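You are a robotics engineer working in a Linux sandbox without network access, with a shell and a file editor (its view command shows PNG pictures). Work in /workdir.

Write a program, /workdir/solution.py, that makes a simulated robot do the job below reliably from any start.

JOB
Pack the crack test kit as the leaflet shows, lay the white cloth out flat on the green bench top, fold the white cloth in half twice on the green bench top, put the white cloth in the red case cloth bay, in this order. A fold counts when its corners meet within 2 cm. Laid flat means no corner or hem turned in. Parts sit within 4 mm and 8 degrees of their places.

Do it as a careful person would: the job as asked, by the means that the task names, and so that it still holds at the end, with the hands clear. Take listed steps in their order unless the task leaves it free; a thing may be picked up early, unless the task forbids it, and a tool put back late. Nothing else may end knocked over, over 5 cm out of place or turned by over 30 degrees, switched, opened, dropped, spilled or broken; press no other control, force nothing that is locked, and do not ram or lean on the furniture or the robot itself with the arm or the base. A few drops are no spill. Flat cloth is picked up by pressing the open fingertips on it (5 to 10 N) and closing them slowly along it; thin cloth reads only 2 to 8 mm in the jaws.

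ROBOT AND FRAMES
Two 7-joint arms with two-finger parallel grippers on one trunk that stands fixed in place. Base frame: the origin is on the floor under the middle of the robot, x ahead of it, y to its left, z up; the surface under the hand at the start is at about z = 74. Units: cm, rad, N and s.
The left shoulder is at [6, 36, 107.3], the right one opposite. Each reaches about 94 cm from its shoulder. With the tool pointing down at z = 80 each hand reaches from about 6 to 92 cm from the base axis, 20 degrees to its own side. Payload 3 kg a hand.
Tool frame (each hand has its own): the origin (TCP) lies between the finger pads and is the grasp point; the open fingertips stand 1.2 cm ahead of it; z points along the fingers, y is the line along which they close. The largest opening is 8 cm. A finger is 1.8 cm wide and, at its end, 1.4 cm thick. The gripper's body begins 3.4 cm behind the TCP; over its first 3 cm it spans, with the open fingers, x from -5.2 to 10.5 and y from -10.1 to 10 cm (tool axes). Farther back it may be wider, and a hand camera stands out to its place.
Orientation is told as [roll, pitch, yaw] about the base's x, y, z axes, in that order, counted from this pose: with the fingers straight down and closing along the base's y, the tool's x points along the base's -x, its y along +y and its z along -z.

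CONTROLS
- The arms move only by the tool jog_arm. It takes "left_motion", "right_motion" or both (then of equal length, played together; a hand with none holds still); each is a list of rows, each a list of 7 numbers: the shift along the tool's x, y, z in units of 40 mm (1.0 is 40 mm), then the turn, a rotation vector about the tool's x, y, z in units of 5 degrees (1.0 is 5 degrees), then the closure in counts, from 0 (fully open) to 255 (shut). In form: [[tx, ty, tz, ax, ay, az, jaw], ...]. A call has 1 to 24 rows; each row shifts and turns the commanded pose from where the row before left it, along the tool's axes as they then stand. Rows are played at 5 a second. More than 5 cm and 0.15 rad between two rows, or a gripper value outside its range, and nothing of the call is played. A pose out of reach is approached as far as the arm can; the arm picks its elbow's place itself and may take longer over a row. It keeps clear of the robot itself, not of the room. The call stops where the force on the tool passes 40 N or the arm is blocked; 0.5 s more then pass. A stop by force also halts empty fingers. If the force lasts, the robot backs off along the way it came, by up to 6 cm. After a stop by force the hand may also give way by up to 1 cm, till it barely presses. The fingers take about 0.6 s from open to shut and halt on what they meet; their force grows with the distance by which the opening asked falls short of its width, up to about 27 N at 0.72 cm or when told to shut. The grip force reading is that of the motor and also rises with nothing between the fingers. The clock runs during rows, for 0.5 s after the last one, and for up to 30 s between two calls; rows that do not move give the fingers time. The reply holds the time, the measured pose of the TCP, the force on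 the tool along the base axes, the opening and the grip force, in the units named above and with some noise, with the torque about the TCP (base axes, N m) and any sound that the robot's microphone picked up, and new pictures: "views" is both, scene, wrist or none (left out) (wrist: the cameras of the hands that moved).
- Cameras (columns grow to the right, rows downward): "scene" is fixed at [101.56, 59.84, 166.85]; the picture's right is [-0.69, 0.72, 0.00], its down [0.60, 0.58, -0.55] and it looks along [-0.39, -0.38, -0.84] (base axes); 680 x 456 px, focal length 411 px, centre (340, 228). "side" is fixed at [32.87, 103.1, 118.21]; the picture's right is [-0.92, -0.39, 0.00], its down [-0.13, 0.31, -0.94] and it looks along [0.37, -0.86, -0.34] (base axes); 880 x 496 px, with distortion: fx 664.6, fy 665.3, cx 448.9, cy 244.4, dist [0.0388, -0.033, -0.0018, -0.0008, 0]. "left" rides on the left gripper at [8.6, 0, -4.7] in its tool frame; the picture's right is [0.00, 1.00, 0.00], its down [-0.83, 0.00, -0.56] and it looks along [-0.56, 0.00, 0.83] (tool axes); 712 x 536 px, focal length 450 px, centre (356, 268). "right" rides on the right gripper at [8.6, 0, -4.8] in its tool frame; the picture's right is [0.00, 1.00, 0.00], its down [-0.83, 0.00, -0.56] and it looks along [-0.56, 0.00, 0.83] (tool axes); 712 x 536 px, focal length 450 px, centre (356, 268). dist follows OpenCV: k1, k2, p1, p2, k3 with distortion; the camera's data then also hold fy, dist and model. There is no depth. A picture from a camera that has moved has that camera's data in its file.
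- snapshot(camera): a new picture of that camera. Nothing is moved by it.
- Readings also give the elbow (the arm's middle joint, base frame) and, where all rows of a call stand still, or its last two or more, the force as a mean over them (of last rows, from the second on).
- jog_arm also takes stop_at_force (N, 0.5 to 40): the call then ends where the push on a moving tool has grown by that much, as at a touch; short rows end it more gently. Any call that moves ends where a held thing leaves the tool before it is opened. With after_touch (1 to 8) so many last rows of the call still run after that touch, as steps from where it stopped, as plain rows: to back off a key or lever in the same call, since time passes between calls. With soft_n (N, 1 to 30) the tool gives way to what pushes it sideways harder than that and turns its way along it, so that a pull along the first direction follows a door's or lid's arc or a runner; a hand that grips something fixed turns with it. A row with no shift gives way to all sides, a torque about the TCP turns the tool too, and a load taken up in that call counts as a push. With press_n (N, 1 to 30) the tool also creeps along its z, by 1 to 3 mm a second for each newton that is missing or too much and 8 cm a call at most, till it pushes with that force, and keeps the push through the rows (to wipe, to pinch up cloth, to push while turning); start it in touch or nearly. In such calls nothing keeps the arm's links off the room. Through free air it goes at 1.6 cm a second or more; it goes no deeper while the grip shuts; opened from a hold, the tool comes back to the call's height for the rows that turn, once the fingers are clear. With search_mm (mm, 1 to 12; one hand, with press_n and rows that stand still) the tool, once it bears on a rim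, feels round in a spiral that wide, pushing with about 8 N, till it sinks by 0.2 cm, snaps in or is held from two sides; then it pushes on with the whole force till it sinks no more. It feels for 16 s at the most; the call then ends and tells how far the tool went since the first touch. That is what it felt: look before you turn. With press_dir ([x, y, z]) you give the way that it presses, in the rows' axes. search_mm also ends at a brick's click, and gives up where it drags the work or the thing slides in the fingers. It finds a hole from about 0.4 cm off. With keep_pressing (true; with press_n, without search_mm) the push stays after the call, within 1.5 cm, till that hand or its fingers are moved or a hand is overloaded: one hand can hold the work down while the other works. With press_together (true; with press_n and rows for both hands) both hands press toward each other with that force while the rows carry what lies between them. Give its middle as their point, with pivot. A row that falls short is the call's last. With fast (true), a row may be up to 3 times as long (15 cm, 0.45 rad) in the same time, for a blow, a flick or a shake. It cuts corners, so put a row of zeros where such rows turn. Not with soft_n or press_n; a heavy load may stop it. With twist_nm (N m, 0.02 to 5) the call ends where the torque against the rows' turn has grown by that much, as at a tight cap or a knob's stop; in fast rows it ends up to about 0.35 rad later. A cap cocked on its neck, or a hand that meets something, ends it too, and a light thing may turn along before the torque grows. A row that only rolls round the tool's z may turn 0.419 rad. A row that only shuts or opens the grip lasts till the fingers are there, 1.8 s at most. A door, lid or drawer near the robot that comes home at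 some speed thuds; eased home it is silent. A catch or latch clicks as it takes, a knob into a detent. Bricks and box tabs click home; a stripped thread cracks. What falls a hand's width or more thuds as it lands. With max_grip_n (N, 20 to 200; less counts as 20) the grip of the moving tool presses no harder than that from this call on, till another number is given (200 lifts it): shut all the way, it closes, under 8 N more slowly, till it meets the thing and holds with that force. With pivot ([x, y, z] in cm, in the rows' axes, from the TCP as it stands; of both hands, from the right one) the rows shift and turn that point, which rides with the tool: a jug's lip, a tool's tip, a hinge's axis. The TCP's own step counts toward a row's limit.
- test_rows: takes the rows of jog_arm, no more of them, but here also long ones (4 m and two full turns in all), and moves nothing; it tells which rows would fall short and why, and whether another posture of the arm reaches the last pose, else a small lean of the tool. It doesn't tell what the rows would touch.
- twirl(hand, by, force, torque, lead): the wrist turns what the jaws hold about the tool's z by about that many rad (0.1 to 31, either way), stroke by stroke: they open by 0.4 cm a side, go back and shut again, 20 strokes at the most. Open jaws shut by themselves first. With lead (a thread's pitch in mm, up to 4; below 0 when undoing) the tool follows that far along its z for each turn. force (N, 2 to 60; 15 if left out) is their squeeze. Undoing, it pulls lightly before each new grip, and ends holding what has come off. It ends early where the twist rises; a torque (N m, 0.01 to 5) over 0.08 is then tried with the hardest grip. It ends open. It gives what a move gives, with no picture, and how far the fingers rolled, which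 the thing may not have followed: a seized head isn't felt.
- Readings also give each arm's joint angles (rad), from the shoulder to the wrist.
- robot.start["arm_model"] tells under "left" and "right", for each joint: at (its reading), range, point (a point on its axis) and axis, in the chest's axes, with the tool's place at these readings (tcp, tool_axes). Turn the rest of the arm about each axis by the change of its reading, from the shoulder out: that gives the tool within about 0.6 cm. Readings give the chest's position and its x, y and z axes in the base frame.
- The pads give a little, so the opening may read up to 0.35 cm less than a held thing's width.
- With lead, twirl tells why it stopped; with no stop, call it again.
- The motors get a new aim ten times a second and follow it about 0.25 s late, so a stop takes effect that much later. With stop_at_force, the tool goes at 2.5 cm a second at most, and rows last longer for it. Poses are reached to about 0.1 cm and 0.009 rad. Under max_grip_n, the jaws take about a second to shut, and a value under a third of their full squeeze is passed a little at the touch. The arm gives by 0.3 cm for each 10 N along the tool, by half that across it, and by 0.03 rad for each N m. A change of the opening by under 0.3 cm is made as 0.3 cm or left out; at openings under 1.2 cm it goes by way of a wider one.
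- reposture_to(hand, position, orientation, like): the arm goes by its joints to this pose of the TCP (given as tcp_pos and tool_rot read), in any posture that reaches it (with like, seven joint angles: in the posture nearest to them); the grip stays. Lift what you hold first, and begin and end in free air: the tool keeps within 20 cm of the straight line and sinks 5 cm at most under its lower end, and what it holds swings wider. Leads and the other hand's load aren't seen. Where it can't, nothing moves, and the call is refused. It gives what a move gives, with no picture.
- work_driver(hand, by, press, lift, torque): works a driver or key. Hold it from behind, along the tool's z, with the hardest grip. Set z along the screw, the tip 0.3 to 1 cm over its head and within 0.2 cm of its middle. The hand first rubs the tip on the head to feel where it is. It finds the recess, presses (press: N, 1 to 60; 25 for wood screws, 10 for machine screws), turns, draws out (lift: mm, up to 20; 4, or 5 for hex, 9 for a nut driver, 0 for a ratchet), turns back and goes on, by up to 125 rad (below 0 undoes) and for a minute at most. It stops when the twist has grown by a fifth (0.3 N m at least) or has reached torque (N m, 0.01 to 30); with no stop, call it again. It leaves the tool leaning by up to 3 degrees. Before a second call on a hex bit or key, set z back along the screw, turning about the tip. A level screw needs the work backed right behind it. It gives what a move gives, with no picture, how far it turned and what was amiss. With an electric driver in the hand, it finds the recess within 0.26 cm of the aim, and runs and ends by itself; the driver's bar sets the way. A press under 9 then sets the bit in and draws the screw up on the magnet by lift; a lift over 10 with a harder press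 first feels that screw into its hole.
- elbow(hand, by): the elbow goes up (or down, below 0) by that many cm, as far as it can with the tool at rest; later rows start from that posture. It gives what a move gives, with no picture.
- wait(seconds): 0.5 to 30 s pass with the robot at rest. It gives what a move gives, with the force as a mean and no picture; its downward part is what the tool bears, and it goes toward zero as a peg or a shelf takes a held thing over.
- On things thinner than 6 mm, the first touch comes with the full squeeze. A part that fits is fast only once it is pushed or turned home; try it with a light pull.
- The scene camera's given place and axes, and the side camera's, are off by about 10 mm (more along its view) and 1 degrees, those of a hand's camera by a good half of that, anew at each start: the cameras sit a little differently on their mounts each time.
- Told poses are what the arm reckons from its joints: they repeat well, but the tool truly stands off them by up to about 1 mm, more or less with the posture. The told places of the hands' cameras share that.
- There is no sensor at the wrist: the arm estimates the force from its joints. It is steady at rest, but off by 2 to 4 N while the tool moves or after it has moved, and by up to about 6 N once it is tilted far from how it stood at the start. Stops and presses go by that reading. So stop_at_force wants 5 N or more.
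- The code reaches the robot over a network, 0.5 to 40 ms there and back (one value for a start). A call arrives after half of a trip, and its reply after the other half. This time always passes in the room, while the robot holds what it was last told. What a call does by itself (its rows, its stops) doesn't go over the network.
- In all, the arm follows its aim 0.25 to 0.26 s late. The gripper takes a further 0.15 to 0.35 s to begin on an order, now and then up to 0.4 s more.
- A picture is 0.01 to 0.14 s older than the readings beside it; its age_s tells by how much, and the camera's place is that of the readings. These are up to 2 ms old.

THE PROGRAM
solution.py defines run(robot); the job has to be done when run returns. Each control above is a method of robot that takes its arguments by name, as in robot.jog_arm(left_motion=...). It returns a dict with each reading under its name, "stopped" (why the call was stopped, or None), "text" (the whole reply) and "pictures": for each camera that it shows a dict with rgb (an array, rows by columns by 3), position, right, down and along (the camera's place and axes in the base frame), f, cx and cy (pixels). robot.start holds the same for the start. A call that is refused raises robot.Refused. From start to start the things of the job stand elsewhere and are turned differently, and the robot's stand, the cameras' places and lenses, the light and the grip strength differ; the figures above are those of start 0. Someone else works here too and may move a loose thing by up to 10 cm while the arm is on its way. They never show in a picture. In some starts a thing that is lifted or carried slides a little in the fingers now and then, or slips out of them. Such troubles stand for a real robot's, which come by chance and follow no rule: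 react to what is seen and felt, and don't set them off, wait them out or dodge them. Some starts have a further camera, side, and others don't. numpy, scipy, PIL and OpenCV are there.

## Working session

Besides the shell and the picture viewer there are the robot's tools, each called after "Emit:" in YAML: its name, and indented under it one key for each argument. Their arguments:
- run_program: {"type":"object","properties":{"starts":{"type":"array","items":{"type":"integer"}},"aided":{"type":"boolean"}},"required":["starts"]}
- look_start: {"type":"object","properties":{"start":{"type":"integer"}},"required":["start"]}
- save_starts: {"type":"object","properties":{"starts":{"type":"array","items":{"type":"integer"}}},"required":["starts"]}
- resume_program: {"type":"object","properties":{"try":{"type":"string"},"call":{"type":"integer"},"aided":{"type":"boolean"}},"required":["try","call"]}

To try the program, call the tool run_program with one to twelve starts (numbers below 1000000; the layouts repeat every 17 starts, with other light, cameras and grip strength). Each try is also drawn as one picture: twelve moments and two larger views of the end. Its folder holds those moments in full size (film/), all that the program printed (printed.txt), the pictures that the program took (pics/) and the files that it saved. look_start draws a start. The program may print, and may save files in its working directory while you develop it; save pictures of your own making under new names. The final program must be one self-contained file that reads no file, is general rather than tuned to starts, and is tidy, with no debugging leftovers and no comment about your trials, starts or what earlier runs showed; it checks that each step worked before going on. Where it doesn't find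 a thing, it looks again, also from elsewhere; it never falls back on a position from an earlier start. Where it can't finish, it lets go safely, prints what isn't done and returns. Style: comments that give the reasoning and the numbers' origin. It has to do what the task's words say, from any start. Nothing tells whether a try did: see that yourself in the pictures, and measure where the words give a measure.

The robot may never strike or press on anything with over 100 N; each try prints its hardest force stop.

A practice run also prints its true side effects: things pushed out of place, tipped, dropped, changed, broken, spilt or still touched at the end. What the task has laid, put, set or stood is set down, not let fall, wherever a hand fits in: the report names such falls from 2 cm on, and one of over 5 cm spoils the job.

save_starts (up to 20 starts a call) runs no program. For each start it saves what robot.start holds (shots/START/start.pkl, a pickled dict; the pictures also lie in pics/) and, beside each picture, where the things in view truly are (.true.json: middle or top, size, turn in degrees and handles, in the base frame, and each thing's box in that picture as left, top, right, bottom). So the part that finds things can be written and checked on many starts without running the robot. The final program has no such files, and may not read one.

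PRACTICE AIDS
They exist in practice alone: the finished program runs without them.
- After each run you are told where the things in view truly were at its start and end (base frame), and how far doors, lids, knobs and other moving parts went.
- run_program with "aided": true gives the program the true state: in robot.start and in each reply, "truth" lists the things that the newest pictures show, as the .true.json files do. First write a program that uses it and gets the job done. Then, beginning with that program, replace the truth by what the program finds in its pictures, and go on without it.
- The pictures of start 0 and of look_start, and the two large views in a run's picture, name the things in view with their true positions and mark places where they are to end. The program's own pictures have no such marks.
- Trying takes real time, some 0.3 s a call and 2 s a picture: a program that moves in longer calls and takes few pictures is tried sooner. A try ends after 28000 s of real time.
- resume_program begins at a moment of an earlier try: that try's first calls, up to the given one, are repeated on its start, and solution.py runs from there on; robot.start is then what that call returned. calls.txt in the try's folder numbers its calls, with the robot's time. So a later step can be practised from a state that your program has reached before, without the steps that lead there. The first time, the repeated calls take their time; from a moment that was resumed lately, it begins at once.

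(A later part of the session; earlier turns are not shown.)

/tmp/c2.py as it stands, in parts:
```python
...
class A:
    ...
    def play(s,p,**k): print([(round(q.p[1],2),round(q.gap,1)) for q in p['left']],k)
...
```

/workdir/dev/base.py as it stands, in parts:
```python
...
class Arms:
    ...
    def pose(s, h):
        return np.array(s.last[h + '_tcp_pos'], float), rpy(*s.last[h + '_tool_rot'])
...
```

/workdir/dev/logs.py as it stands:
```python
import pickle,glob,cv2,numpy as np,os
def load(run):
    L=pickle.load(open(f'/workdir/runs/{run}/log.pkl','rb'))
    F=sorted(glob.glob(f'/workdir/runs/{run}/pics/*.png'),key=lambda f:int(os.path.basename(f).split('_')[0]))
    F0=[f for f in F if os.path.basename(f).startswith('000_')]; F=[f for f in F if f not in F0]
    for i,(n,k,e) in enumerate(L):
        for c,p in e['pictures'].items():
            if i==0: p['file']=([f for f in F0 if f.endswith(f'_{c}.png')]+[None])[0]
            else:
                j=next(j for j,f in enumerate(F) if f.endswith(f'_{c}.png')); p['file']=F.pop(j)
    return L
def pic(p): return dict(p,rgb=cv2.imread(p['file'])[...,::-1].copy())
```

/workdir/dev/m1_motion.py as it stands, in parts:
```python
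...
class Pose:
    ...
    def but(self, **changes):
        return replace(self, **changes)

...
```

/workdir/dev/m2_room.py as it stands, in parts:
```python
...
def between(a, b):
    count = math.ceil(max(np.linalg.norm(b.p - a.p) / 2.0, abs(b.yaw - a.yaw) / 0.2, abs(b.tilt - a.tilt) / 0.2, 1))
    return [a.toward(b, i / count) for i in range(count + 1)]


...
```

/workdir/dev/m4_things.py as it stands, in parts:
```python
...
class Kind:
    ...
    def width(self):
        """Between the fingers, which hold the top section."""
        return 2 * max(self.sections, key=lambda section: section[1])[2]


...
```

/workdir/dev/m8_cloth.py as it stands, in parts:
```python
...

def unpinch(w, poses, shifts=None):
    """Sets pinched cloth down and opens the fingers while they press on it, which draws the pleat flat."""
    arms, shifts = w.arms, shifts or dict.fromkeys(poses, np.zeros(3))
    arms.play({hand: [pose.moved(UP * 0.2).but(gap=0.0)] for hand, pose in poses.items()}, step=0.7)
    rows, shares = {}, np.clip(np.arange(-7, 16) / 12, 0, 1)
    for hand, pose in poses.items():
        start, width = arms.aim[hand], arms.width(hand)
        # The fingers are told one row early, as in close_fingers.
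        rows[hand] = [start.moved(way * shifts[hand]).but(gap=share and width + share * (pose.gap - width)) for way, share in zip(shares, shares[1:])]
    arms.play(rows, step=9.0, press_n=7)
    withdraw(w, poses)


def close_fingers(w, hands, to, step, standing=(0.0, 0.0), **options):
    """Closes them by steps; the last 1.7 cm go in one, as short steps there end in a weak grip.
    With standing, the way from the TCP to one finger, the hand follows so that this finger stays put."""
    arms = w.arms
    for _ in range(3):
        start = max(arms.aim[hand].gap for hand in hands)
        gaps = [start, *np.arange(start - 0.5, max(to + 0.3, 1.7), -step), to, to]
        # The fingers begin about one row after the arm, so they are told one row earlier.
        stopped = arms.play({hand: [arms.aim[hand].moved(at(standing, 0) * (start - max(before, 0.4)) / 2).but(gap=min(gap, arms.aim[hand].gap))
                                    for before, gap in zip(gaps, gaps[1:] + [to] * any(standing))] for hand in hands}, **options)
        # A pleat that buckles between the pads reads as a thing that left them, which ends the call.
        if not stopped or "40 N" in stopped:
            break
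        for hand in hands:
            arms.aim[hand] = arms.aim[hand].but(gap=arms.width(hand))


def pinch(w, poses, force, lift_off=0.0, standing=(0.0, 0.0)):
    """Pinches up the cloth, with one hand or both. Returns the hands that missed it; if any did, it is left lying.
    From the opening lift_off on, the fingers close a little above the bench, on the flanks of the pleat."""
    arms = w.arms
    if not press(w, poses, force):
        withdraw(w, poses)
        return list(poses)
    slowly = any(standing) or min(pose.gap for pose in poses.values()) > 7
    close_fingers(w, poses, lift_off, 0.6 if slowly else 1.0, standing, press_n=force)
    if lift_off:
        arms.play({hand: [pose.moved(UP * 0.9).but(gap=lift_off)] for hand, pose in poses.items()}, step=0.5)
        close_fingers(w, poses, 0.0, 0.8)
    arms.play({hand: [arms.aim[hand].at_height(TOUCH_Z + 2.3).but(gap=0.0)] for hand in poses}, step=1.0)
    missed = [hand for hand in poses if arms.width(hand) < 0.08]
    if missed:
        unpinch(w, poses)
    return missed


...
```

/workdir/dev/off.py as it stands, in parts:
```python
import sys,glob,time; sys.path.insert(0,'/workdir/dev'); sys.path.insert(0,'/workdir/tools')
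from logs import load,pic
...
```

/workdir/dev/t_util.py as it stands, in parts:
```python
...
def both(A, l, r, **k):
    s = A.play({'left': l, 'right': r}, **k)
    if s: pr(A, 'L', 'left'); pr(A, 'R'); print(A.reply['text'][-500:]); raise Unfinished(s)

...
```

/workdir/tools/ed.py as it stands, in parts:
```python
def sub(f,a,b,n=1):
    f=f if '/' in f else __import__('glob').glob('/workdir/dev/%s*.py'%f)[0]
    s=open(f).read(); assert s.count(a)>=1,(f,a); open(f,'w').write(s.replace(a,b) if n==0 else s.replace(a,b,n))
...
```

```bash
cd /workdir && python3 /tmp/k9.py 068 069 070 2>&1 | sed 's/before.*| hang/hang/' | paste - - | cut -c1-230
```

```text
167 f5.0 aim(-0.3, 0.0) r2.2 soft0 roll0.11 deep0 spil  0.64 0.42 skew 0.23 	     hang t-1.55 w 1.05 s 0.05 r 2.00 u 1.60/ 1.20 | sq t-0.65 w 0.85 s 0.65 r 0.90 u 0.70/ 1.10 max 2.3
168 f5.9 aim(-0.3, 0.0) r2.2 soft0 roll0.11 deep1       0.36 0.41 skew 0.94 	     hang t 0.15 w 1.15 s 0.55 r-0.90 u 1.00/ 1.20 | sq t 1.00 w 1.30 s 0.70 r-1.05 u 1.10/ 2.00 max 3.5
169 f8.0 aim(-0.3, 0.0) r1.8 soft0 roll0.18 deep0       0.46 0.40 skew-0.12 	     hang t 1.05 w 0.25 s-0.55 r-0.30 u 0.40/-3.20 | sq t 1.80 w 0.20 s-0.30 r 0.20 u 0.40/-3.40 max 3.4
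171 f5.0 aim(-0.3, 0.25) r2.2 soft0 roll0.11 deep0 spi  0.37 0.41 skew-0.17 	     hang t 0.05 w 1.45 s-0.15 r-0.10 u 2.30/ 0.90 | sq t 0.60 w 1.30 s 0.10 r 0.20 u 2.10/ 0.90 max 2.4
172 f5.9 aim(-0.3, 0.25) r1.8 soft0 roll0.11 deep1      0.40 0.76 skew 0.48 	     hang t-6.45 w-5.55 s 5.25 r 0.25 u 0.00/-1.10 | sq t-3.90 w-5.30 s 5.10 r 1.00 u 1.60/-0.80 max 10.5
173 f5.0 aim(-0.65, -0.1) r2.2 soft0 roll0.18 deep0     0.68 0.81 skew-0.56 	     hang t 0.90 w 0.30 s-0.30 r-2.05 u 1.50/ 0.60 | sq t 1.65 w 0.15 s-0.25 r-2.25 u 1.30/ 0.40 max 3.6
174 f5.9 aim(-0.65, -0.1) r1.8 soft0 roll0.18 deep1     0.39 0.69 skew-0.23 	     hang t 0.80 w 1.20 s 0.70 r-1.80 u 0.50/ 1.50 | sq t 1.15 w 0.95 s 0.65 r-1.60 u 0.60/ 1.20 max 3.3
175 f8.0 aim(-0.65, 0.15) r2.2 soft0 roll0.11 deep0     0.64 0.66 skew-0.51 	     hang t 1.15 w 0.35 s-0.35 r-0.60 u-0.30/-0.30 | sq t 1.65 w 0.25 s-0.35 r-0.20 u 0.40/-0.80 max 2.2
176 f5.9 aim(-0.3, 0.0) r2.2 soft1 roll0.11 deep1       0.70 0.59 skew-0.24 	     hang t 0.30 w 0.40 s-0.10 r-1.45 u-1.10/-1.60 | sq t 0.55 w 0.15 s-0.05 r-1.50 u-1.50/-2.10 max 3.3
178 f5.0 aim(-0.65, 0.15) r1.8 soft0 roll0.18 deep1     0.51 0.43 skew-0.26 	     hang t-1.40 w-1.50 s 3.00 r-3.35 u 0.10/ 2.40 | sq t-0.15 w-1.15 s 2.75 r-3.05 u 1.30/ 1.60 max 4.7
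179 off4.8 up0.9 inch0.0 lean0 in1.7 squeeze carry0.6   0.68 0.57 skew 0.37 	     hang t 0.45 w 1.25 s 0.35 r-1.45 u 1.40/ 1.70 | sq t 1.10 w 1.00 s 0.60 r-1.60 u 1.00/ 1.40 max 3.5
180 off4.8 up0.9 inch1.4 lean0 in1.7 inch carry0.6      0.44 0.49 skew 0.60 	     hang t-0.10 w 0.90 s 0.10 r 0.60 u 1.20/ 1.40 | sq t 0.50 w 0.80 s 0.30 r 0.85 u 0.90/ 1.40 max 2.0
181 off4.8 up0.9 inch0.0 lean0 in4.4 inch carry0.0      0.50 0.42 skew 0.18 	     hang t 0.15 w 1.15 s 0.35 r 1.25 u 0.90/ 0.80 | sq t 1.05 w 0.95 s 0.55 r 0.90 u 0.70/ 0.70 max 2.0
183 off3.4 up0.9 inch0.0 lean0 in1.7 inch carry0.6      0.61 0.46 skew 0.45 	     hang t-1.05 w 1.45 s 0.25 r-0.05 u 1.20/ 1.50 | sq t-0.10 w 1.00 s 0.60 r-0.10 u 0.70/ 0.90 max 1.8
184 off3.4 up0.9 inch1.4 lean0 in4.4 squeeze carry0.0   0.48 0.41 skew 0.20 	     hang t 0.10 w 1.20 s 0.20 r 0.85 u 0.70/ 1.00 | sq t 0.75 w 1.05 s 0.55 r 0.60 u 0.40/ 1.00 max 1.9
185 off3.4 up0.9 inch0.0 lean0 in4.4 squeeze carry0.6   0.59 0.68 skew 0.19 	     hang t 0.30 w 1.20 s 0.40 r 0.90 u 1.00/ 1.20 | sq t 0.75 w 1.05 s 0.45 r 1.05 u 0.70/ 1.20 max 2.0
186 off3.4 up0.9 inch1.4 lean0 in1.7 inch carry0.6      0.64 0.51 skew 0.42 	     hang t 0.40 w 1.40 s 0.50 r-1.55 u 1.00/ 1.30 | sq t 0.95 w 1.25 s 0.45 r-1.55 u 0.90/ 0.80 max 3.3
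187 off3.4 up1.7 inch0.0 lean0 in1.7 squeeze carry0.0   0.76 0.40 skew 0.28 	     hang t 0.15 w 1.55 s 0.05 r-1.35 u 1.80/ 1.90 | sq t 0.60 w 1.30 s 0.20 r-1.40 u 1.30/ 1.50 max 3.4
188 off3.4 up1.7 inch1.4 lean0 in1.7 inch carry0.6      0.38 1.12 skew 0.50 	     hang t-2.70 w 1.30 s 0.30 r 1.95 u 0.70/ 0.80 | sq t-2.25 w 1.25 s 0.35 r 2.10 u 0.80/ 1.00 max 4.6
189 off0.0 up0.0 inch0.0 lean0 in4.4 squeeze carry0.6   0.32 0.39 skew 0.05 	     hang t-1.05 w 1.05 s 0.25 r 0.45 u 1.20/ 0.50 | sq t-0.45 w 0.85 s 0.55 r 0.90 u 0.90/ 0.50 max 2.1
190 off4.8 up0.4 inch0.0 lean0 in1.7 inch carry0.6      0.58 0.40 skew 0.41 	     hang t-1.60 w 1.00 s 0.10 r 1.50 u 0.90/ 1.30 | sq t-0.35 w 1.05 s 0.55 r 1.25 u 0.70/ 1.40 max 2.7
191 [-0.1,(-0.5,-0.5),3.4]                              0.65 0.71 skew 0.36 	     hang t 0.30 w 1.00 s 0.40 r 1.30 u 1.00/ 1.40 | sq t 0.95 w 0.95 s 0.65 r 1.30 u 0.70/ 1.30 max 2.3
192 [-0.1,(-0.2,-0.55),3.4]                             0.39 0.44 skew 0.57 	     hang t-1.15 w 1.15 s 0.35 r 0.65 u 0.80/ 1.30 | sq t-0.30 w 1.00 s 0.60 r 0.30 u 0.50/ 1.10 max 1.9
193 [(6.9,6.9),(-0.5,-0.5),3.4]                         0.38 0.51 skew 0.26 	     hang t 0.35 w 1.15 s 0.15 r 0.50 u 0.60/ 0.60 | sq t 0.70 w 1.10 s 0.30 r 0.65 u 0.60/ 0.70 max 1.8
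195 [-0.1,(-0.5,-0.5),4.8]                              0.47 0.83 skew 0.31 	     hang t 0.15 w 1.15 s 0.45 r 1.00 u 0.60/ 1.60 | sq t 0.65 w 0.85 s 0.55 r 1.35 u 0.40/ 1.10 max 2.1
196 [(6.9,6.9),(-0.2,-0.55),4.8]                        0.32 0.43 skew 0.50 	     hang t-0.40 w 0.40 s-0.50 r-0.75 u 1.10/-0.20 | sq t 0.30 w 0.50 s-0.30 r-0.60 u 1.00/ 0.00 max 1.4
197 [-0.18,(-0.5,-0.5),3.4]                             0.39 0.46 skew 0.15 	     hang t-0.55 w 0.65 s-0.75 r-0.25 u 0.90/-0.40 | sq t 0.15 w 0.25 s-0.15 r-0.35 u 0.20/-0.30 max 0.7
198 [-0.1,(-0.8,-0.8),4.8]                              0.34 0.42 skew 0.15 	     hang t-3.30 w 0.90 s 0.40 r 0.90 u 0.50/ 1.10 | sq t-2.15 w 0.75 s 0.45 r 1.35 u 0.50/ 1.00 max 3.6
200 [-0.18,(-0.2,-0.55),3.4]                            0.34 0.50 skew 0.56 	     hang t-0.95 w 0.25 s-0.45 r-0.35 u 0.60/-0.70 | sq t-0.05 w 0.35 s-0.25 r-0.20 u 0.50/-0.30 max 0.8
201 [-0.1,(6.9,6.9),(-0.5,-0.8),4.8]                    0.36 0.46 skew 0.30 	     hang t-0.70 w 0.40 s-0.70 r 0.75 u 0.40/-0.30 | sq t-0.05 w 0.25 s-0.25 r 0.95 u 0.10/-0.40 max 1.2
202 [-0.18,(-0.5,-0.5),4.8]                             0.54 0.43 skew 0.12 	     hang t-1.20 w 1.30 s-1.20 r-0.60 u 2.20/-0.20 | sq t-0.30 w 0.80 s-0.80 r-0.80 u 1.20/-0.20 max 2.0
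```

```bash
cd /workdir && cat tools/shot.py; grep -n "pinched\|hanging\|bay pinch" runs/071_start209/notes.txt | cut -c1-200; ls runs/071_start209/pics | tail -30
```

```text
"""shot.py out cols scale run:call ... -> montage of the pictures of these calls, prints cloth truth"""
import sys; sys.path.insert(0,'/workdir/dev')
from logs import *
out,cols,scale=sys.argv[1],int(sys.argv[2]),float(sys.argv[3]); ims=[]; cache={}
for a in sys.argv[4:]:
    r,cs=a.split(':')
    if r not in cache: cache[r]=load(os.path.basename(glob.glob('/workdir/runs/'+r.replace('_','_start'))[0]))
    L=cache[r]
    for c in cs.split(','):
        i=int(c)
        while i>0 and not L[i][2]['pictures']: i-=1
        for p in L[i][2]['pictures'].values():
            im=cv2.resize(cv2.imread(p['file']),(int(712*scale),int(536*scale)),interpolation=cv2.INTER_AREA); cv2.putText(im,'%s:%d'%(r,i),(3,14),0,.5,(0,255,255),1); ims.append(im)
        if os.environ.get('T'):
            for t in L[i][2].get('truth') or []:
                if t['name'].endswith(os.environ['T']): print(r,i,t.get('own_corners') or t['centre'],t.get('lies_open',t.get('tilt')),t.get('top_z',''))
ims+=[ims[0]*0]*(-len(ims)%cols)
cv2.imwrite(out,np.vstack([np.hstack(ims[i:i+cols]) for i in range(0,len(ims),cols)]))
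104:[191 360s] CLOTH pinched 50.1 [[37.7, 1.6, 74.1], [39.0, -35.5, 74.1], [72.6, -34.4, 74.2], [70.7, 3.3, 74.1]] 0.90 77.30
106:[193 365s] CLOTH hanging 36.3 [[29.2, 8.3, 76.7], [28.4, -27.7, 76.2], [30.8, -28.0, 75.9], [29.5, 7.5, 76.6]] 0.11 95.10
118:[227 435s] CLOTH pinched 28.5 [[42.7, -12.3, 74.2], [70.4, -11.5, 74.3], [71.0, -11.5, 74.1], [42.5, -12.1, 74.1]] 0.38 80.40
120:[229 440s] CLOTH hanging 3.5 [[30.0, -11.6, 80.5], [31.5, -9.1, 78.5], [30.7, -8.2, 77.4], [30.3, -10.9, 80.0]] 0.06 97.90
125:[254 496s] CLOTH bay pinch 4.5 [[57.7, -9.9, 74.1], [55.2, -11.7, 74.1], [54.4, -13.0, 74.3], [57.2, -10.5, 74.1]] 0.26 78.30
238_right.json
238_right.png
246_right.json
246_right.png
250_left.json
250_left.png
251_right.json
251_right.png
266_right.json
266_right.png
268_right.json
268_right.png
276_right.json
276_right.png
278_right.json
278_right.png
286_left.json
286_left.png
288_left.json
288_left.png
295_left.json
295_left.png
301_left.json
301_left.png
304_left.json
304_left.png
306_left.json
306_left.png
308_left.json
308_left.png
```

```bash
cd /workdir && for s in 203 204 205 206 208 209 210 211 212 214; do echo -n "071_$s:"; grep "CLOTH pinched" runs/071_start$s/notes.txt | tail -1 | sed 's/^\[\([0-9]*\) .*/\1/'; done > /tmp/a.txt; python3 tools/shot.py view/a.png 4 0.55 $(cat /tmp/a.txt); cat /tmp/a.txt | tr '\n' ' '
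```

```text
071_203:226 071_204:230 071_205:232 071_206:217 071_208:243 071_209:227 071_210:219 071_211:214 071_212:270 071_214:244 
```

View /workdir/view/a.png

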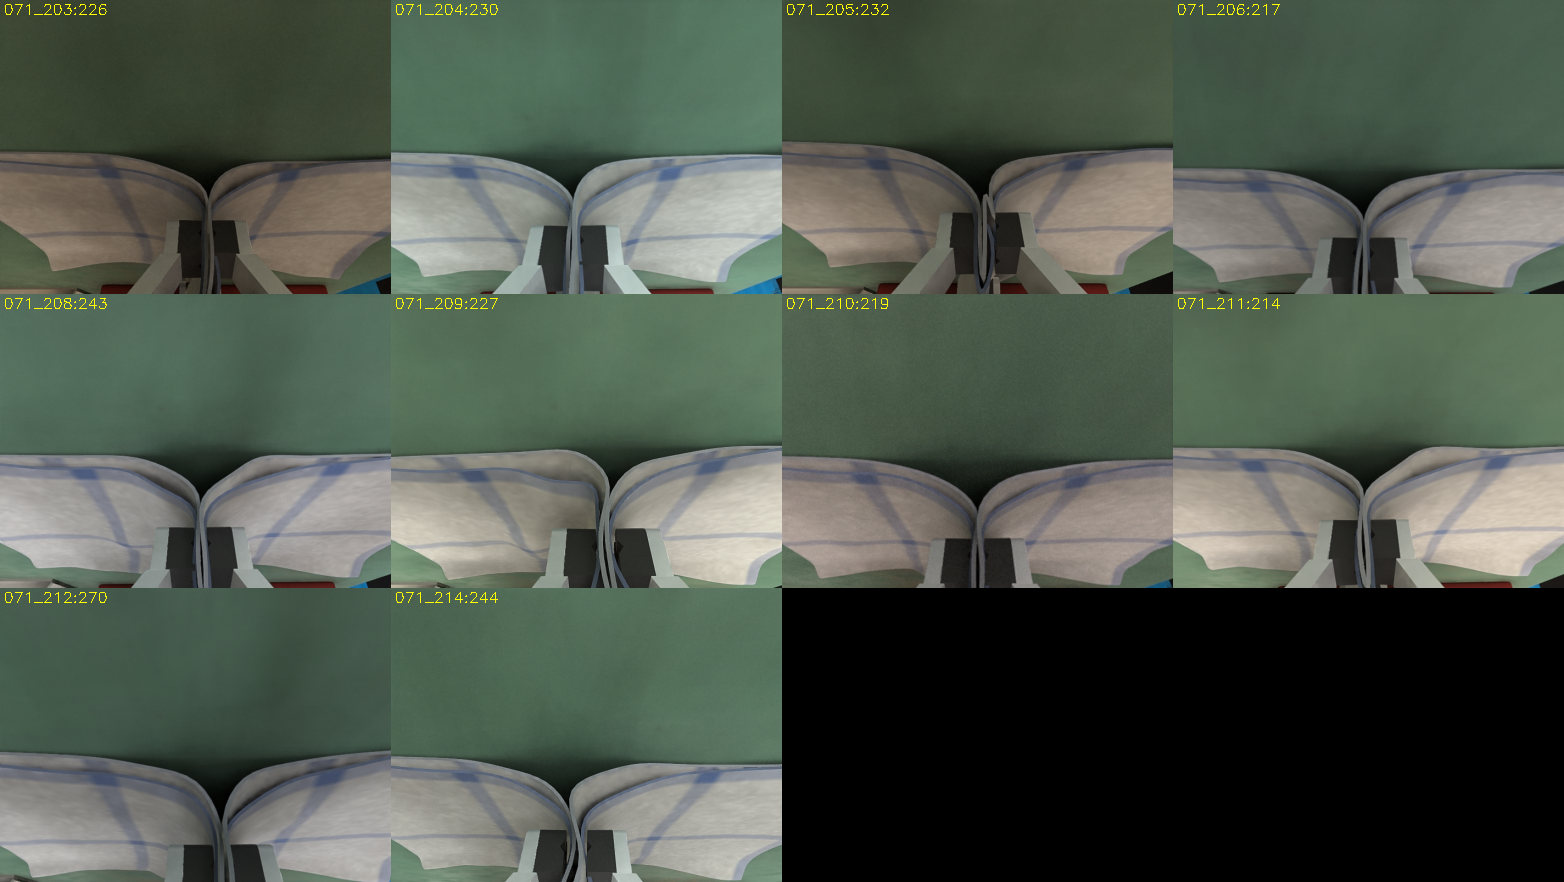

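```bash
cd /workdir && for d in runs/069_start* runs/070_start* runs/071_start*; do echo -n "${d: -3} "; grep -A0 -E "Sheet.misfit|CLOTH (strip|square|bay) [0-9]" $d/notes.txt | sed -E 's/^\[[0-9]+ [0-9]+s\] //; s/\[\[.*//; s/Sheet.misfit +-> //; s/CLOTH //' | tail -6 | tr '\n' ' '; echo; done; cat dev/m7_sheet.py; cat dev/m9_main.py; sed -n 285,335p dev/m8_cloth.py
```

```text
179 -- square 3.5  (-0.11 1.92 1.57) -- bay 2.4  (0.12 1.24 0.96) 
180 -- square 2.0  (0.01 1.28 0.57) -- bay 1.9  (0.55 1.56 0.99) 
181 -- square 2.0  (0.04 1.45 0.92) -- bay 1.5  (-0.20 1.14 0.95) 
182 
183 (-0.21 1.38 0.72) strip 0.6/1.1  (-0.21 1.38 0.72) -- square 1.8  (-0.22 1.36 1.16) 
184 -- square 1.9  (-0.17 1.01 0.61) -- bay 1.4  (0.19 0.95 0.99) 
185 -- square 2.0  (-0.05 1.37 0.75) -- bay 2.9  (0.05 1.75 2.20) 
186 -- square 3.3  (-0.29 1.66 1.21) -- bay 2.1  (-0.18 1.09 1.09) 
187 -- square 3.4  (-0.29 1.48 1.65) -- bay 2.4  (-0.20 1.79 0.86) 
188 -- square 4.6  (0.22 2.87 3.08) -- bay 4.6  (-0.24 2.58 2.68) 
189 -- square 2.1  (0.28 1.50 1.55) -- bay 2.8  (0.10 2.01 1.98) 
190 -- square 2.7  (0.10 1.80 1.73) -- bay 3.6  (0.07 2.20 2.79) 
191 -- square 2.3  (0.26 1.71 0.80) -- bay 2.5  (0.12 1.41 0.68) 
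192 -- square 1.9  (-0.22 1.56 1.38) -- bay 2.7  (-0.28 1.93 1.83) 
193 -- square 1.8  (-0.05 1.26 0.99) -- bay 1.7  (-0.00 1.18 1.28) 
194 
195 -- square 2.1  (0.07 1.58 0.95) -- bay 2.4  (0.14 1.72 0.80) 
196 -- square 1.4  (-0.36 0.94 0.50) -- bay 1.3  (-0.27 1.08 0.66) 
197 -- square 0.7  (-0.09 0.72 0.65) -- bay 1.3  (-0.14 0.67 0.64) 
198 -- (18.95 -15.25 3.42) -- (20.56 -3.01 8.73) -- (20.42 -2.26 8.83) 
199 -- (0.04 0.19 0.53) -- (0.06 0.20 0.53) -- (0.05 0.20 0.54) 
200 -- square 0.8  (-0.21 0.77 0.77) -- bay 2.8  (-0.28 1.52 1.08) 
201 -- square 1.2  (-0.03 1.40 0.46) -- bay 1.1  (-0.14 0.92 0.91) 
202 -- square 2.0  (-0.37 1.11 0.57) -- bay 4.1  (0.17 2.22 0.98) 
203 -- square 1.2  (-0.12 0.89 0.78) -- bay 2.2  (-0.10 1.20 1.33) 
204 -- square 0.8  (-0.27 1.02 0.73) -- bay 1.4  (-0.07 0.81 1.27) 
205 -- square 1.8  (-0.02 0.69 0.93) -- bay 3.5  (-0.42 1.26 2.07) 
206 -- square 1.0  (0.02 1.17 0.54) -- bay 2.2  (0.08 1.33 1.30) 
207 -- square 2.8  (0.12 1.86 1.82) -- bay 4.1  (-0.09 1.32 1.99) 
208 -- square 1.8  (0.23 1.66 0.98) -- bay 1.4  (0.40 1.37 1.00) 
209 -- square 4.3  (0.51 3.27 2.83) -- bay 5.1  (-0.08 2.56 3.81) 
210 -- square 1.0  (-0.18 1.01 0.42) -- bay 2.4  (0.11 1.96 1.73) 
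211 -- square 1.9  (-0.32 0.91 0.75) -- bay 2.1  (0.26 1.71 1.76) 
212 -- square 2.0  (0.51 1.98 1.16) -- bay 1.6  (0.25 0.98 1.09) 
213 (16.21 1.15 4.32) -- (0.20 0.48 0.72) -- strip 0.4/0.5  (-0.10 0.72 0.78) 
214 -- square 2.7  (-0.03 1.56 1.13) -- bay 2.2  (0.20 1.21 1.60) 


# ---------------------------------------------------------------- seeing the cloth

CLOTH_SIDE = 37.0
STRIPE = 0.85
CELL = 0.1


def left_of(v):
    return np.array([-v[1], v[0]])


def bearing_of(v):
    return math.atan2(v[1], v[0])


def line_through(points):
    line = cv2.fitLine(points.astype(np.float32), cv2.DIST_HUBER, 0.1, 0.01, 0.01).ravel().astype(float)
    return line[2:], line[:2]


def crossing(first, second):
    (p, u), (q, v) = first, second
    return p + u * ((q - p) @ left_of(v)) / (u @ left_of(v))


@dataclass(frozen=True)
class Corner:
    """A corner of the cloth's outline, the ways its two legs run, and how unlike a true corner it is."""
    xy: np.ndarray
    legs: tuple
    doubt: float


class Sheet:
    """The cloth from above. The pictures are projected on the level z between the places low and high,
    each spot from the one that sees it most steeply; the cloth is the largest pale patch off the columns."""

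    def __init__(self, views, low, high, z, columns=()):
        self.low = np.array(low)
        xs, ys = (np.arange(a, b, CELL) for a, b in zip(low, high))
        spots = lattice(xs, ys, [z]).reshape(len(xs), len(ys), 3)
        steepest, cover, self.light, self.blue = np.zeros((4, len(xs), len(ys)), np.float32)
        for view in views:
            pixels = np.clip(view.project(spots), -9, 9999).astype(np.float32)
            pale = (1 - view.map("bench")) * (1 - view.map("red")) * (1 - view.map("dark"))
            free, pale, tones = (cv2.remap(layer, pixels, None, cv2.INTER_LINEAR) for layer in (view.map("free"), pale, view.tones))
            steep = (free > 0.99) * unit(view.eye - spots)[..., 2]
            better = steep > steepest
            steepest[better], cover[better] = steep[better], pale[better]
            self.light[better], self.blue[better] = tones[better, 2], tones[better, 1] - tones[better, 0]
        coarse = spots[::5, ::5]
        taken = np.min([np.ones(coarse.shape[:2])] + [column.distance(coarse) for column in columns], axis=0) < 0.4
        cover[np.kron(taken, np.ones((5, 5), bool))[:len(xs), :len(ys)]] = 0
        patches, _ = ndimage.label(ndimage.binary_opening(cv2.GaussianBlur(cover, (0, 0), 1) > 0.5, iterations=2))
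        self.mask = ndimage.binary_fill_holes(patches == 1 + np.bincount(patches.ravel(), minlength=2)[1:].argmax())
        self.area = self.mask.sum() * CELL ** 2
        # Less than half the twice folded cloth is no cloth.
        self.found = self.area > CLOTH_SIDE ** 2 / 8
        self.whole = self.found and not (ndimage.binary_dilation(self.mask, iterations=4) & (steepest == 0)).any()
        if self.found:
            contour = max(cv2.findContours(self.mask.astype(np.uint8), cv2.RETR_EXTERNAL, cv2.CHAIN_APPROX_NONE)[0], key=len)
            ring = ndimage.gaussian_filter1d(self.low + CELL * contour[:, 0, ::-1], 1.5, axis=0, mode="wrap")
            run = np.r_[0, np.cumsum(np.linalg.norm(np.diff(ring, axis=0), axis=1))]
            self.outline = np.transpose([np.interp(np.arange(0, run[-1], CELL), run, ring[:, i]) for i in (0, 1)])
            self.middle = self.low + CELL * np.argwhere(self.mask).mean(0)
            self.depth = CELL * ndimage.distance_transform_edt(self.mask)

    def read(self, layer, xy):
        return ndimage.map_coordinates(layer, np.moveaxis((xy - self.low) / CELL, -1, 0), order=1)

    def profile(self, layer, xy, along, steps):
        """The layer along a line through xy, as a mean over 1.2 cm across it."""
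        return self.read(layer, xy + steps[:, None, None] * along + np.linspace(-0.6, 0.6, 7)[:, None] * left_of(along)).mean(1)

    def edge(self, xy, outward):
        """How far outward from xy the cloth ends; 0 where no edge is seen within 4 cm."""
        steps = np.arange(-4, 4.01, CELL / 2)
        covered = self.profile(self.mask.astype(float), xy, outward, steps) > 0.5
        return steps[covered].max() if covered.any() and not covered[-1] else 0.0

    def stripe(self, xy, along):
        """How far along from xy the middle of the nearest blue stripe lies."""
        steps = np.arange(-4, 4.01, CELL / 2)
        blue = ndimage.gaussian_filter1d(self.profile(self.blue, xy, along, steps), STRIPE / CELL)
        return steps[np.argmax(np.where(np.abs(steps) < 2.5, blue, -9))]

    def inner_spots(self, depth):
        """Spots 1 cm apart that lie at least this far inside the outline."""
        return self.low + np.argwhere(self.depth[::10, ::10] > depth) * 10 * CELL

    def corners(self):
        """The outline's corners, the likeliest first. A true corner is square, its hems are straight and
        the pattern runs along them; where a crease meets a hem, that hem runs slantwise into the corner."""
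        ring, reach, corners = self.outline, round(3.5 / CELL), []
        ahead, back = (unit(np.roll(ring, shift, 0) - ring) for shift in (-reach, reach))
        sharpness = np.where(self.read(self.depth, ring + ahead + back) > 0, dot(ahead, back), -1)
        for index in np.flatnonzero((sharpness > -0.6) & (sharpness == ndimage.maximum_filter1d(sharpness, reach, mode="wrap"))):
            sides = [ring[(index + way * np.arange(6, reach)) % len(ring)] for way in (1, -1)]
            lines = [line_through(side) for side in sides]
            legs = tuple(u * np.sign(u @ (p - ring[index])) for p, u in lines)
            if abs(legs[0] @ legs[1]) < 0.7:
                xy, steps = crossing(*lines), np.arange(0.5, 3.7, 0.2)
                light = self.read(self.light, xy + steps[:, None, None] * legs[0] + steps[:, None] * legs[1])
                slantwise = (light - light.mean(0) - light.mean(1)[:, None] + light.mean()).std()
                crooked = max(np.std((side - p) @ left_of(u)) for side, (p, u) in zip(sides, lines))
                corners.append(Corner(xy, legs, abs(legs[0] @ legs[1]) / 0.3 + slantwise / 0.03 + crooked / 0.1))
        return sorted(corners, key=lambda corner: corner.doubt)

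    def quad(self, angle):
        """The four sides' crossings, near left, near right, far right and far left for one who faces about
        the heading angle, and the heading that is truly square to the cloth."""
        middle, _, degrees = cv2.minAreaRect(self.outline.astype(np.float32))
        angle += wrap(math.radians(degrees) - angle, math.pi / 2)
        local = (self.outline - middle) @ turn_z(angle)[:2, :2]
        local /= np.abs(local).max(0)
        lines = [line_through(self.outline[(local[:, axis] * sign > 0) & (np.abs(local[:, 1 - axis]) < np.minimum(0.8, np.abs(local[:, axis])))])
                 for axis, sign in ((1, 1), (0, -1), (1, -1), (0, 1))]
        corners = np.array([crossing(lines[i], lines[(i + 1) % 4]) for i in range(4)])
        return corners, bearing_of(corners[2] + corners[3] - corners[0] - corners[1])

    def misfit(self, angle, depth, width):
        """By how much its sides are shorter and longer than those of a rectangle, and its corners blunt."""
        corners = self.quad(angle)[0]
        excess = np.linalg.norm(corners - np.roll(corners, -1, 0), axis=1) - [width, depth, width, depth]
        return -excess.min(), excess.max(), np.linalg.norm(self.outline - corners[:, None], axis=2).min(1).max()


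# ---------------------------------------------------------------- the job

def stow_cloth(w):
    """After a mishap the cloth is spread and folded anew."""
    for _ in range(3):
        try:
            w.doing = 1
            flat = lay_flat(w)
            w.doing = 2
            square = fold_to_square(w, fold_to_strip(w, flat))
            w.doing = 3
            return put_in_bay(w, square)
        except Mishap as mishap:
            reason = mishap
            drop_over_bench(w)
    raise Unfinished(reason)


def let_go_safely(w):
    """A part that is still held is lowered till it stands, the cloth is laid on the bench."""
    arms = w.arms
    for hand in HANDS:
        if arms.aim[hand].gap == 0 and arms.width(hand) > 1.5:
            arms.move(hand, arms.aim[hand].at_height(TOUCH_Z), step=0.5, stop_at_force=6)
            let_go(w, hand, arms.width(hand) + ROOM)
    if w.doing > 0:
        drop_over_bench(w)


def check_kit(w):
    """The cloth and the hand have passed close by the parts, so they are looked at once more."""
    views = [w.look_at("left", w.case.xy((2, -2)), 44, yaw) for yaw in (0.0, -1.0)]
    for kind in KINDS:
        if not is_there(w.home(kind), views, w.others(kind)):
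            print(f"Not done: the {kind.name} no longer shows in its pocket.")


STEPS = ["packing the kit", "laying the cloth flat", "folding it twice", "putting it in the bay"]


def run(robot):
    w = Workplace(robot)
    try:
        w.survey()
        pack(w)
        stow_cloth(w)
        check_kit(w)
    except (Unfinished, robot.Refused) as reason:
        print(f"Not done: {', '.join(STEPS[w.doing:])} ({reason}).")
        let_go_safely(w)
    for hand in HANDS:
        w.park(hand)
    if not best:
        raise Unfinished("no two corners of the cloth can be got at")
    return best[1:]


def slide_whole(w, sheet, shift, turn):
    """Slides the cloth by a spot on its leading side, so that it is pulled rather than pushed."""
    spots = sheet.inner_spots(2.0)
    lead = sheet.middle + 10 * unit(shift) / (1 + 5 * abs(turn))
    spots, options = spots[np.argsort(np.linalg.norm(spots - lead, axis=1))[:60]], []
    for hand in HANDS:
        starts = [Pose(at(xy, TOUCH_Z), yaw, gap=7.0) for xy in spots for yaw in np.arange(-1.8, 1.81, 0.3)]
        ends = [q.but(p=at(slid(q.p[:2], sheet.middle, shift, turn), TOUCH_Z), yaw=q.yaw + turn) for q in starts]
        tips = np.array([[q.p[:2] + side * 4.2 * left_of(heading(q.yaw)) for side in (-1, 1)] for q in starts])
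        fine = (sheet.read(sheet.depth, tips).min(1) > 1.5) & usable(w, hand, starts, 0.5, 0.5) & usable(w, hand, ends, 0.5, 0.5)
        options += [(np.linalg.norm(a.p[:2] - lead) + 2 * (hand == "left"), hand, a, b)
                    for a, b, ok in zip(starts, ends, fine) if ok and b.p[0] > w.near_edge + 6]
    if not options:
        raise Unfinished("no hand can slide the cloth")
    _, hand, start, end = min(options, key=lambda option: option[0])
    slide(w, sheet, hand, start, ((end.p - start.p)[:2], turn))


def laying_place(w, turns):
    """Where the middle of the held hem is to land. It lies as far left as case and leaflet allow, for the left
    arm's reach, and 34 cm from the bench's edge (more where that edge is close to the robot), or as near
    to that as the arms reach with fingers almost upright."""
    for x in np.arange(max(34, 64 - w.near_edge), 24, -1.5):
        options = []
        for y in w.case.middle[1] + np.arange(-43, -56, -1.0):
            stations = paths([facing(np.array([w.near_edge + ahead, y]), TOUCH_Z, span, turns=turns, reach=level_reach)
                              for ahead, span in ((22, 35), (x - 3, 35), (x + 4, 38))])
            room = min(Postures("left", stations["left"]).clearance(w.obstacles()).min(), 1.4)
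            options.append((room, y, max(poses[-1].tilt for poses in stations.values())))
        _, y, tilt = max(options)
        if tilt < 0.26:
            break
    return x, y


def spread(w, styles):
    """Hangs the cloth by the two corners in front of the bench, draws the hem taut, and wipes the cloth
    over the bench's edge. A hem that touched down on the top first would stay tucked under."""
    turns = [side * styles[hand][0] * math.pi / 4 for hand, side in zip(HANDS, (1, -1))]
    arms, edge, (end, y) = w.arms, w.near_edge, laying_place(w, turns)
    left, right = (arms.aim[hand].p[:2] for hand in HANDS)
    apart = np.linalg.norm(left - right)
    # What is left of the hem between the hands: a diagonal pinch takes up more of it than one along the side hem.
    taut = CLOTH_SIDE - sum(gap + 0.55 if diagonal else 1.1 for diagonal, gap in styles.values())
    span = np.clip(apart, taut - 3.3, taut - 0.3)
```

```bash
cd /workdir && cp dev/m8_cloth.py m8_071.bak && cp dev/m9_main.py m9_071.bak && grep -B1 "CLOTH strip" runs/071_start*/notes.txt -A1 | grep -E "misfit|strip" | cut -c1-90 | sed 's/runs.071_start//; s/notes.txt//' | paste - - | cut -c1-170 && python3 - <<'E'
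import sys; sys.path.insert(0,'/workdir/tools')
from ed import *
sub('m8','''def pinch(w, poses, force, lift_off=0.0, standing=(0.0, 0.0)):
    """Pinches up the cloth, with one hand or both. Returns the hands that missed it; if any did, it is left lying.
    From the opening lift_off on, the fingers close a little above the bench, on the flanks of the pleat."""''',
'''def pinch(w, poses, force, lift_off=0.0, widths=(0.08, 8.0)):
    """Pinches up the cloth, with one hand or both. Returns the hands whose opening is not between the widths;
    if there are any, the cloth is left lying. A pleat reads about 0.2 cm for each layer in it.
    From the opening lift_off on, the fingers close a little above the bench, on the flanks of the pleat."""''')
sub('m8','''    slowly = any(standing) or min(pose.gap for pose in poses.values()) > 7
    close_fingers(w, poses, lift_off, 0.6 if slowly else 1.0, standing, press_n=force)''',
'''    close_fingers(w, poses, lift_off, 0.6 if min(pose.gap for pose in poses.values()) > 7 else 1.0, press_n=force)''')
sub('m8','''    missed = [hand for hand in poses if arms.width(hand) < 0.08]
    if missed:
        unpinch(w, poses)''','''    missed = [hand for hand in poses if not widths[0] < arms.width(hand) < widths[1]]
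    if missed:
        unpinch(w, poses, force=12 if lift_off else 7)''')
sub('m8','def unpinch(w, poses, shifts=None):','def unpinch(w, poses, shifts=None, force=7):')
sub('m8','arms.play(rows, step=9.0, press_n=7)','arms.play(rows, step=9.0, press_n=force)')
between('m8','def close_fingers(','def pinch(','''def close_fingers(w, hands, to, step, **options):
    """Closes them by steps; the last 1.7 cm go in one, as short steps there end in a weak grip."""
    arms = w.arms
    for _ in range(3):
        gaps = [*np.arange(max(arms.aim[hand].gap for hand in hands) - 0.5, max(to + 0.3, 1.7), -step), to, to]
        stopped = arms.play({hand: [arms.aim[hand].but(gap=min(gap, arms.aim[hand].gap)) for gap in gaps] for hand in hands}, **options)
        # A pleat that buckles between the pads reads as a thing that left them, which ends the call.
        if not stopped or "40 N" in stopped:
            break
        for hand in hands:
            arms.aim[hand] = arms.aim[hand].but(gap=arms.width(hand))


''')
sub('m8','so that this','so that this') if False else None
sub('m8','''        # The fingers are told one row early, as in close_fingers.
''','''        # The fingers begin about one row after the arm, so they are told one row earlier.
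''')
E
grep -n "def close_fingers" -A16 dev/m8_cloth.py; cat tools/ed.py; grep -n "def travel" -A42 dev/m2_room.py dev/m4_things.py dev/m5_place.py | cut -d- -f3- | head -90
```

```text
203/:[199 373s] CLOTH strip 0.3/0.6 [[49.9, 4.1, 74.3], [50.0, -33.	203/-[199 373s] Sheet.misfit  -> (-0.16 0.55 0.64)
204/:[203 390s] CLOTH strip 0.6/0.3 [[50.1, 8.8, 74.3], [50.1, -28.	204/-[203 390s] Sheet.misfit  -> (0.38 0.87 0.74)
205/:[205 374s] CLOTH strip 0.4/0.6 [[44.9, -1.1, 74.2], [45.2, -38	205/-[205 374s] Sheet.misfit  -> (-0.12 0.61 0.54)
206/:[190 351s] CLOTH strip 0.3/0.4 [[45.1, 3.5, 74.1], [45.2, -33.	206/-[190 351s] Sheet.misfit  -> (-0.02 0.78 0.68)
207/:[260 516s] CLOTH strip 0.6/1.6 [[39.8, -6.1, 74.2], [40.2, -43	207/-[260 516s] Sheet.misfit  -> (0.05 1.00 0.78)
208/:[216 392s] CLOTH strip 0.6/0.5 [[45.2, 3.9, 74.1], [45.2, -33.	208/-[216 392s] Sheet.misfit  -> (0.61 1.03 0.77)
209/:[200 384s] CLOTH strip 0.4/0.5 [[45.2, 9.0, 74.1], [44.6, -28.	209/-[200 384s] Sheet.misfit  -> (-0.02 0.64 0.82)
210/:[192 367s] CLOTH strip 0.1/0.2 [[49.4, 8.1, 74.6], [50.5, -29.	210/-[192 367s] Sheet.misfit  -> (0.03 0.92 0.71)
211/:[187 366s] CLOTH strip 0.3/0.4 [[45.0, -1.1, 74.2], [45.2, -38	211/-[187 366s] Sheet.misfit  -> (-0.14 0.66 0.62)
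212/:[243 438s] CLOTH strip 0.1/0.3 [[53.2, 9.0, 74.4], [52.9, -28.	212/-[243 438s] Sheet.misfit  -> (0.30 1.11 0.70)
213/:[307 638s] CLOTH strip 0.4/0.5 [[50.1, 9.1, 74.1], [49.8, -28.	213/-[307 638s] Sheet.misfit  -> (-0.10 0.72 0.78)
214/:[217 427s] CLOTH strip 0.3/0.5 [[40.3, -0.7, 74.2], [40.0, -38	214/-[217 427s] Sheet.misfit  -> (0.47 1.00 0.73)
137:def close_fingers(w, hands, to, step, **options):
138-    """Closes them by steps; the last 1.7 cm go in one, as short steps there end in a weak grip."""
139-    arms = w.arms
140-    for _ in range(3):
141-        gaps = [*np.arange(max(arms.aim[hand].gap for hand in hands) - 0.5, max(to + 0.3, 1.7), -step), to, to]
142-        stopped = arms.play({hand: [arms.aim[hand].but(gap=min(gap, arms.aim[hand].gap)) for gap in gaps] for hand in hands}, **options)
143-        # A pleat that buckles between the pads reads as a thing that left them, which ends the call.
144-        if not stopped or "40 N" in stopped:
145-            break
146-        for hand in hands:
147-            arms.aim[hand] = arms.aim[hand].but(gap=arms.width(hand))
148-
149-
150-def pinch(w, poses, force, lift_off=0.0, widths=(0.08, 8.0)):
151-    """Pinches up the cloth, with one hand or both. Returns the hands whose opening is not between the widths;
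152-    if there are any, the cloth is left lying. A pleat reads about 0.2 cm for each layer in it.
153-    From the opening lift_off on, the fingers close a little above the bench, on the flanks of the pleat."""
def sub(f,a,b,n=1):
    f=f if '/' in f else __import__('glob').glob('/workdir/dev/%s*.py'%f)[0]
    s=open(f).read(); assert s.count(a)>=1,(f,a); open(f,'w').write(s.replace(a,b) if n==0 else s.replace(a,b,n))
def between(f,a,b,new):
    f=f if '/' in f else __import__('glob').glob('/workdir/dev/%s*.py'%f)[0]
    s=open(f).read(); i=s.index(a); j=s.index(b,i) if b else len(s); open(f,'w').write(s[:i]+new+s[j:])
dev/m5_place.py:34:    def travel(self, hand, goal, load=None, without=None, margin=3.0):
        """Takes a hand to a pose through free air. Returns why it stopped, or None."""
        return self.arms.move(hand, *route(hand, self.arms.aim[hand], goal, self.obstacles(without), load, margin), turn=0.145)

    def park(self, hand):
        arms = self.arms
        stuck = np.linalg.norm(arms.aim[hand].p - PARKED[hand].p) > 3 and self.travel(hand, PARKED[hand])
        if stuck:
            arms.move(hand, arms.aim[hand].at_height(PARKED[hand].p[2]))
        if stuck or arms.twist(hand) > 0.4:
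            arms.reposture(hand, PARKED[hand], PARKED_JOINTS)

    def go(self, hand, goal):
        """The same for an empty hand that works alone; the other one makes way first."""
        self.park(OTHER[hand])
        stopped = FELL_SHORT if self.arms.twist(hand) > 1.25 else self.travel(hand, goal)
        if stopped != FELL_SHORT:
            return stopped
        self.park(hand)
        return self.travel(hand, goal)

    def look(self, hand):
        picture = self.robot.snapshot(camera=hand)["pictures"][hand]
        return View(picture, self.cameras[hand], self.arms.measured(hand).but(gap=self.arms.width(hand)))

    def look_at(self, hand, xy, distance, yaw):
        poses = [looking(hand, xy, distance + farther, yaw) for farther in (0, 4, 8, 12)]
        self.go(hand, poses[np.argmax(np.minimum(Postures(hand, poses).clearance(self.obstacles()), 3.0))])
        return self.look(hand)

    def find_case(self):
        """Finds the case, and calibrates the left camera on it. Returns the views."""
        for xy in [(50, 26), (62, 26), (50, 10), (50, 42), (55, -5)]:
            views = [self.look_at("left", xy, 48, 0.0)]
            case, support = search_case(views)
            if support > 0.35:
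                views += [self.look_at("left", case.xy(offset), 39, yaw) for offset, yaw in CASE_VIEWS]
                case, support = calibrate(views, case, (1.0, 1.0, 0.05), self.parts.values())
                if support > 0.6:
                    self.case = case
                    return views
        raise Unfinished("the case is not to be seen")
```

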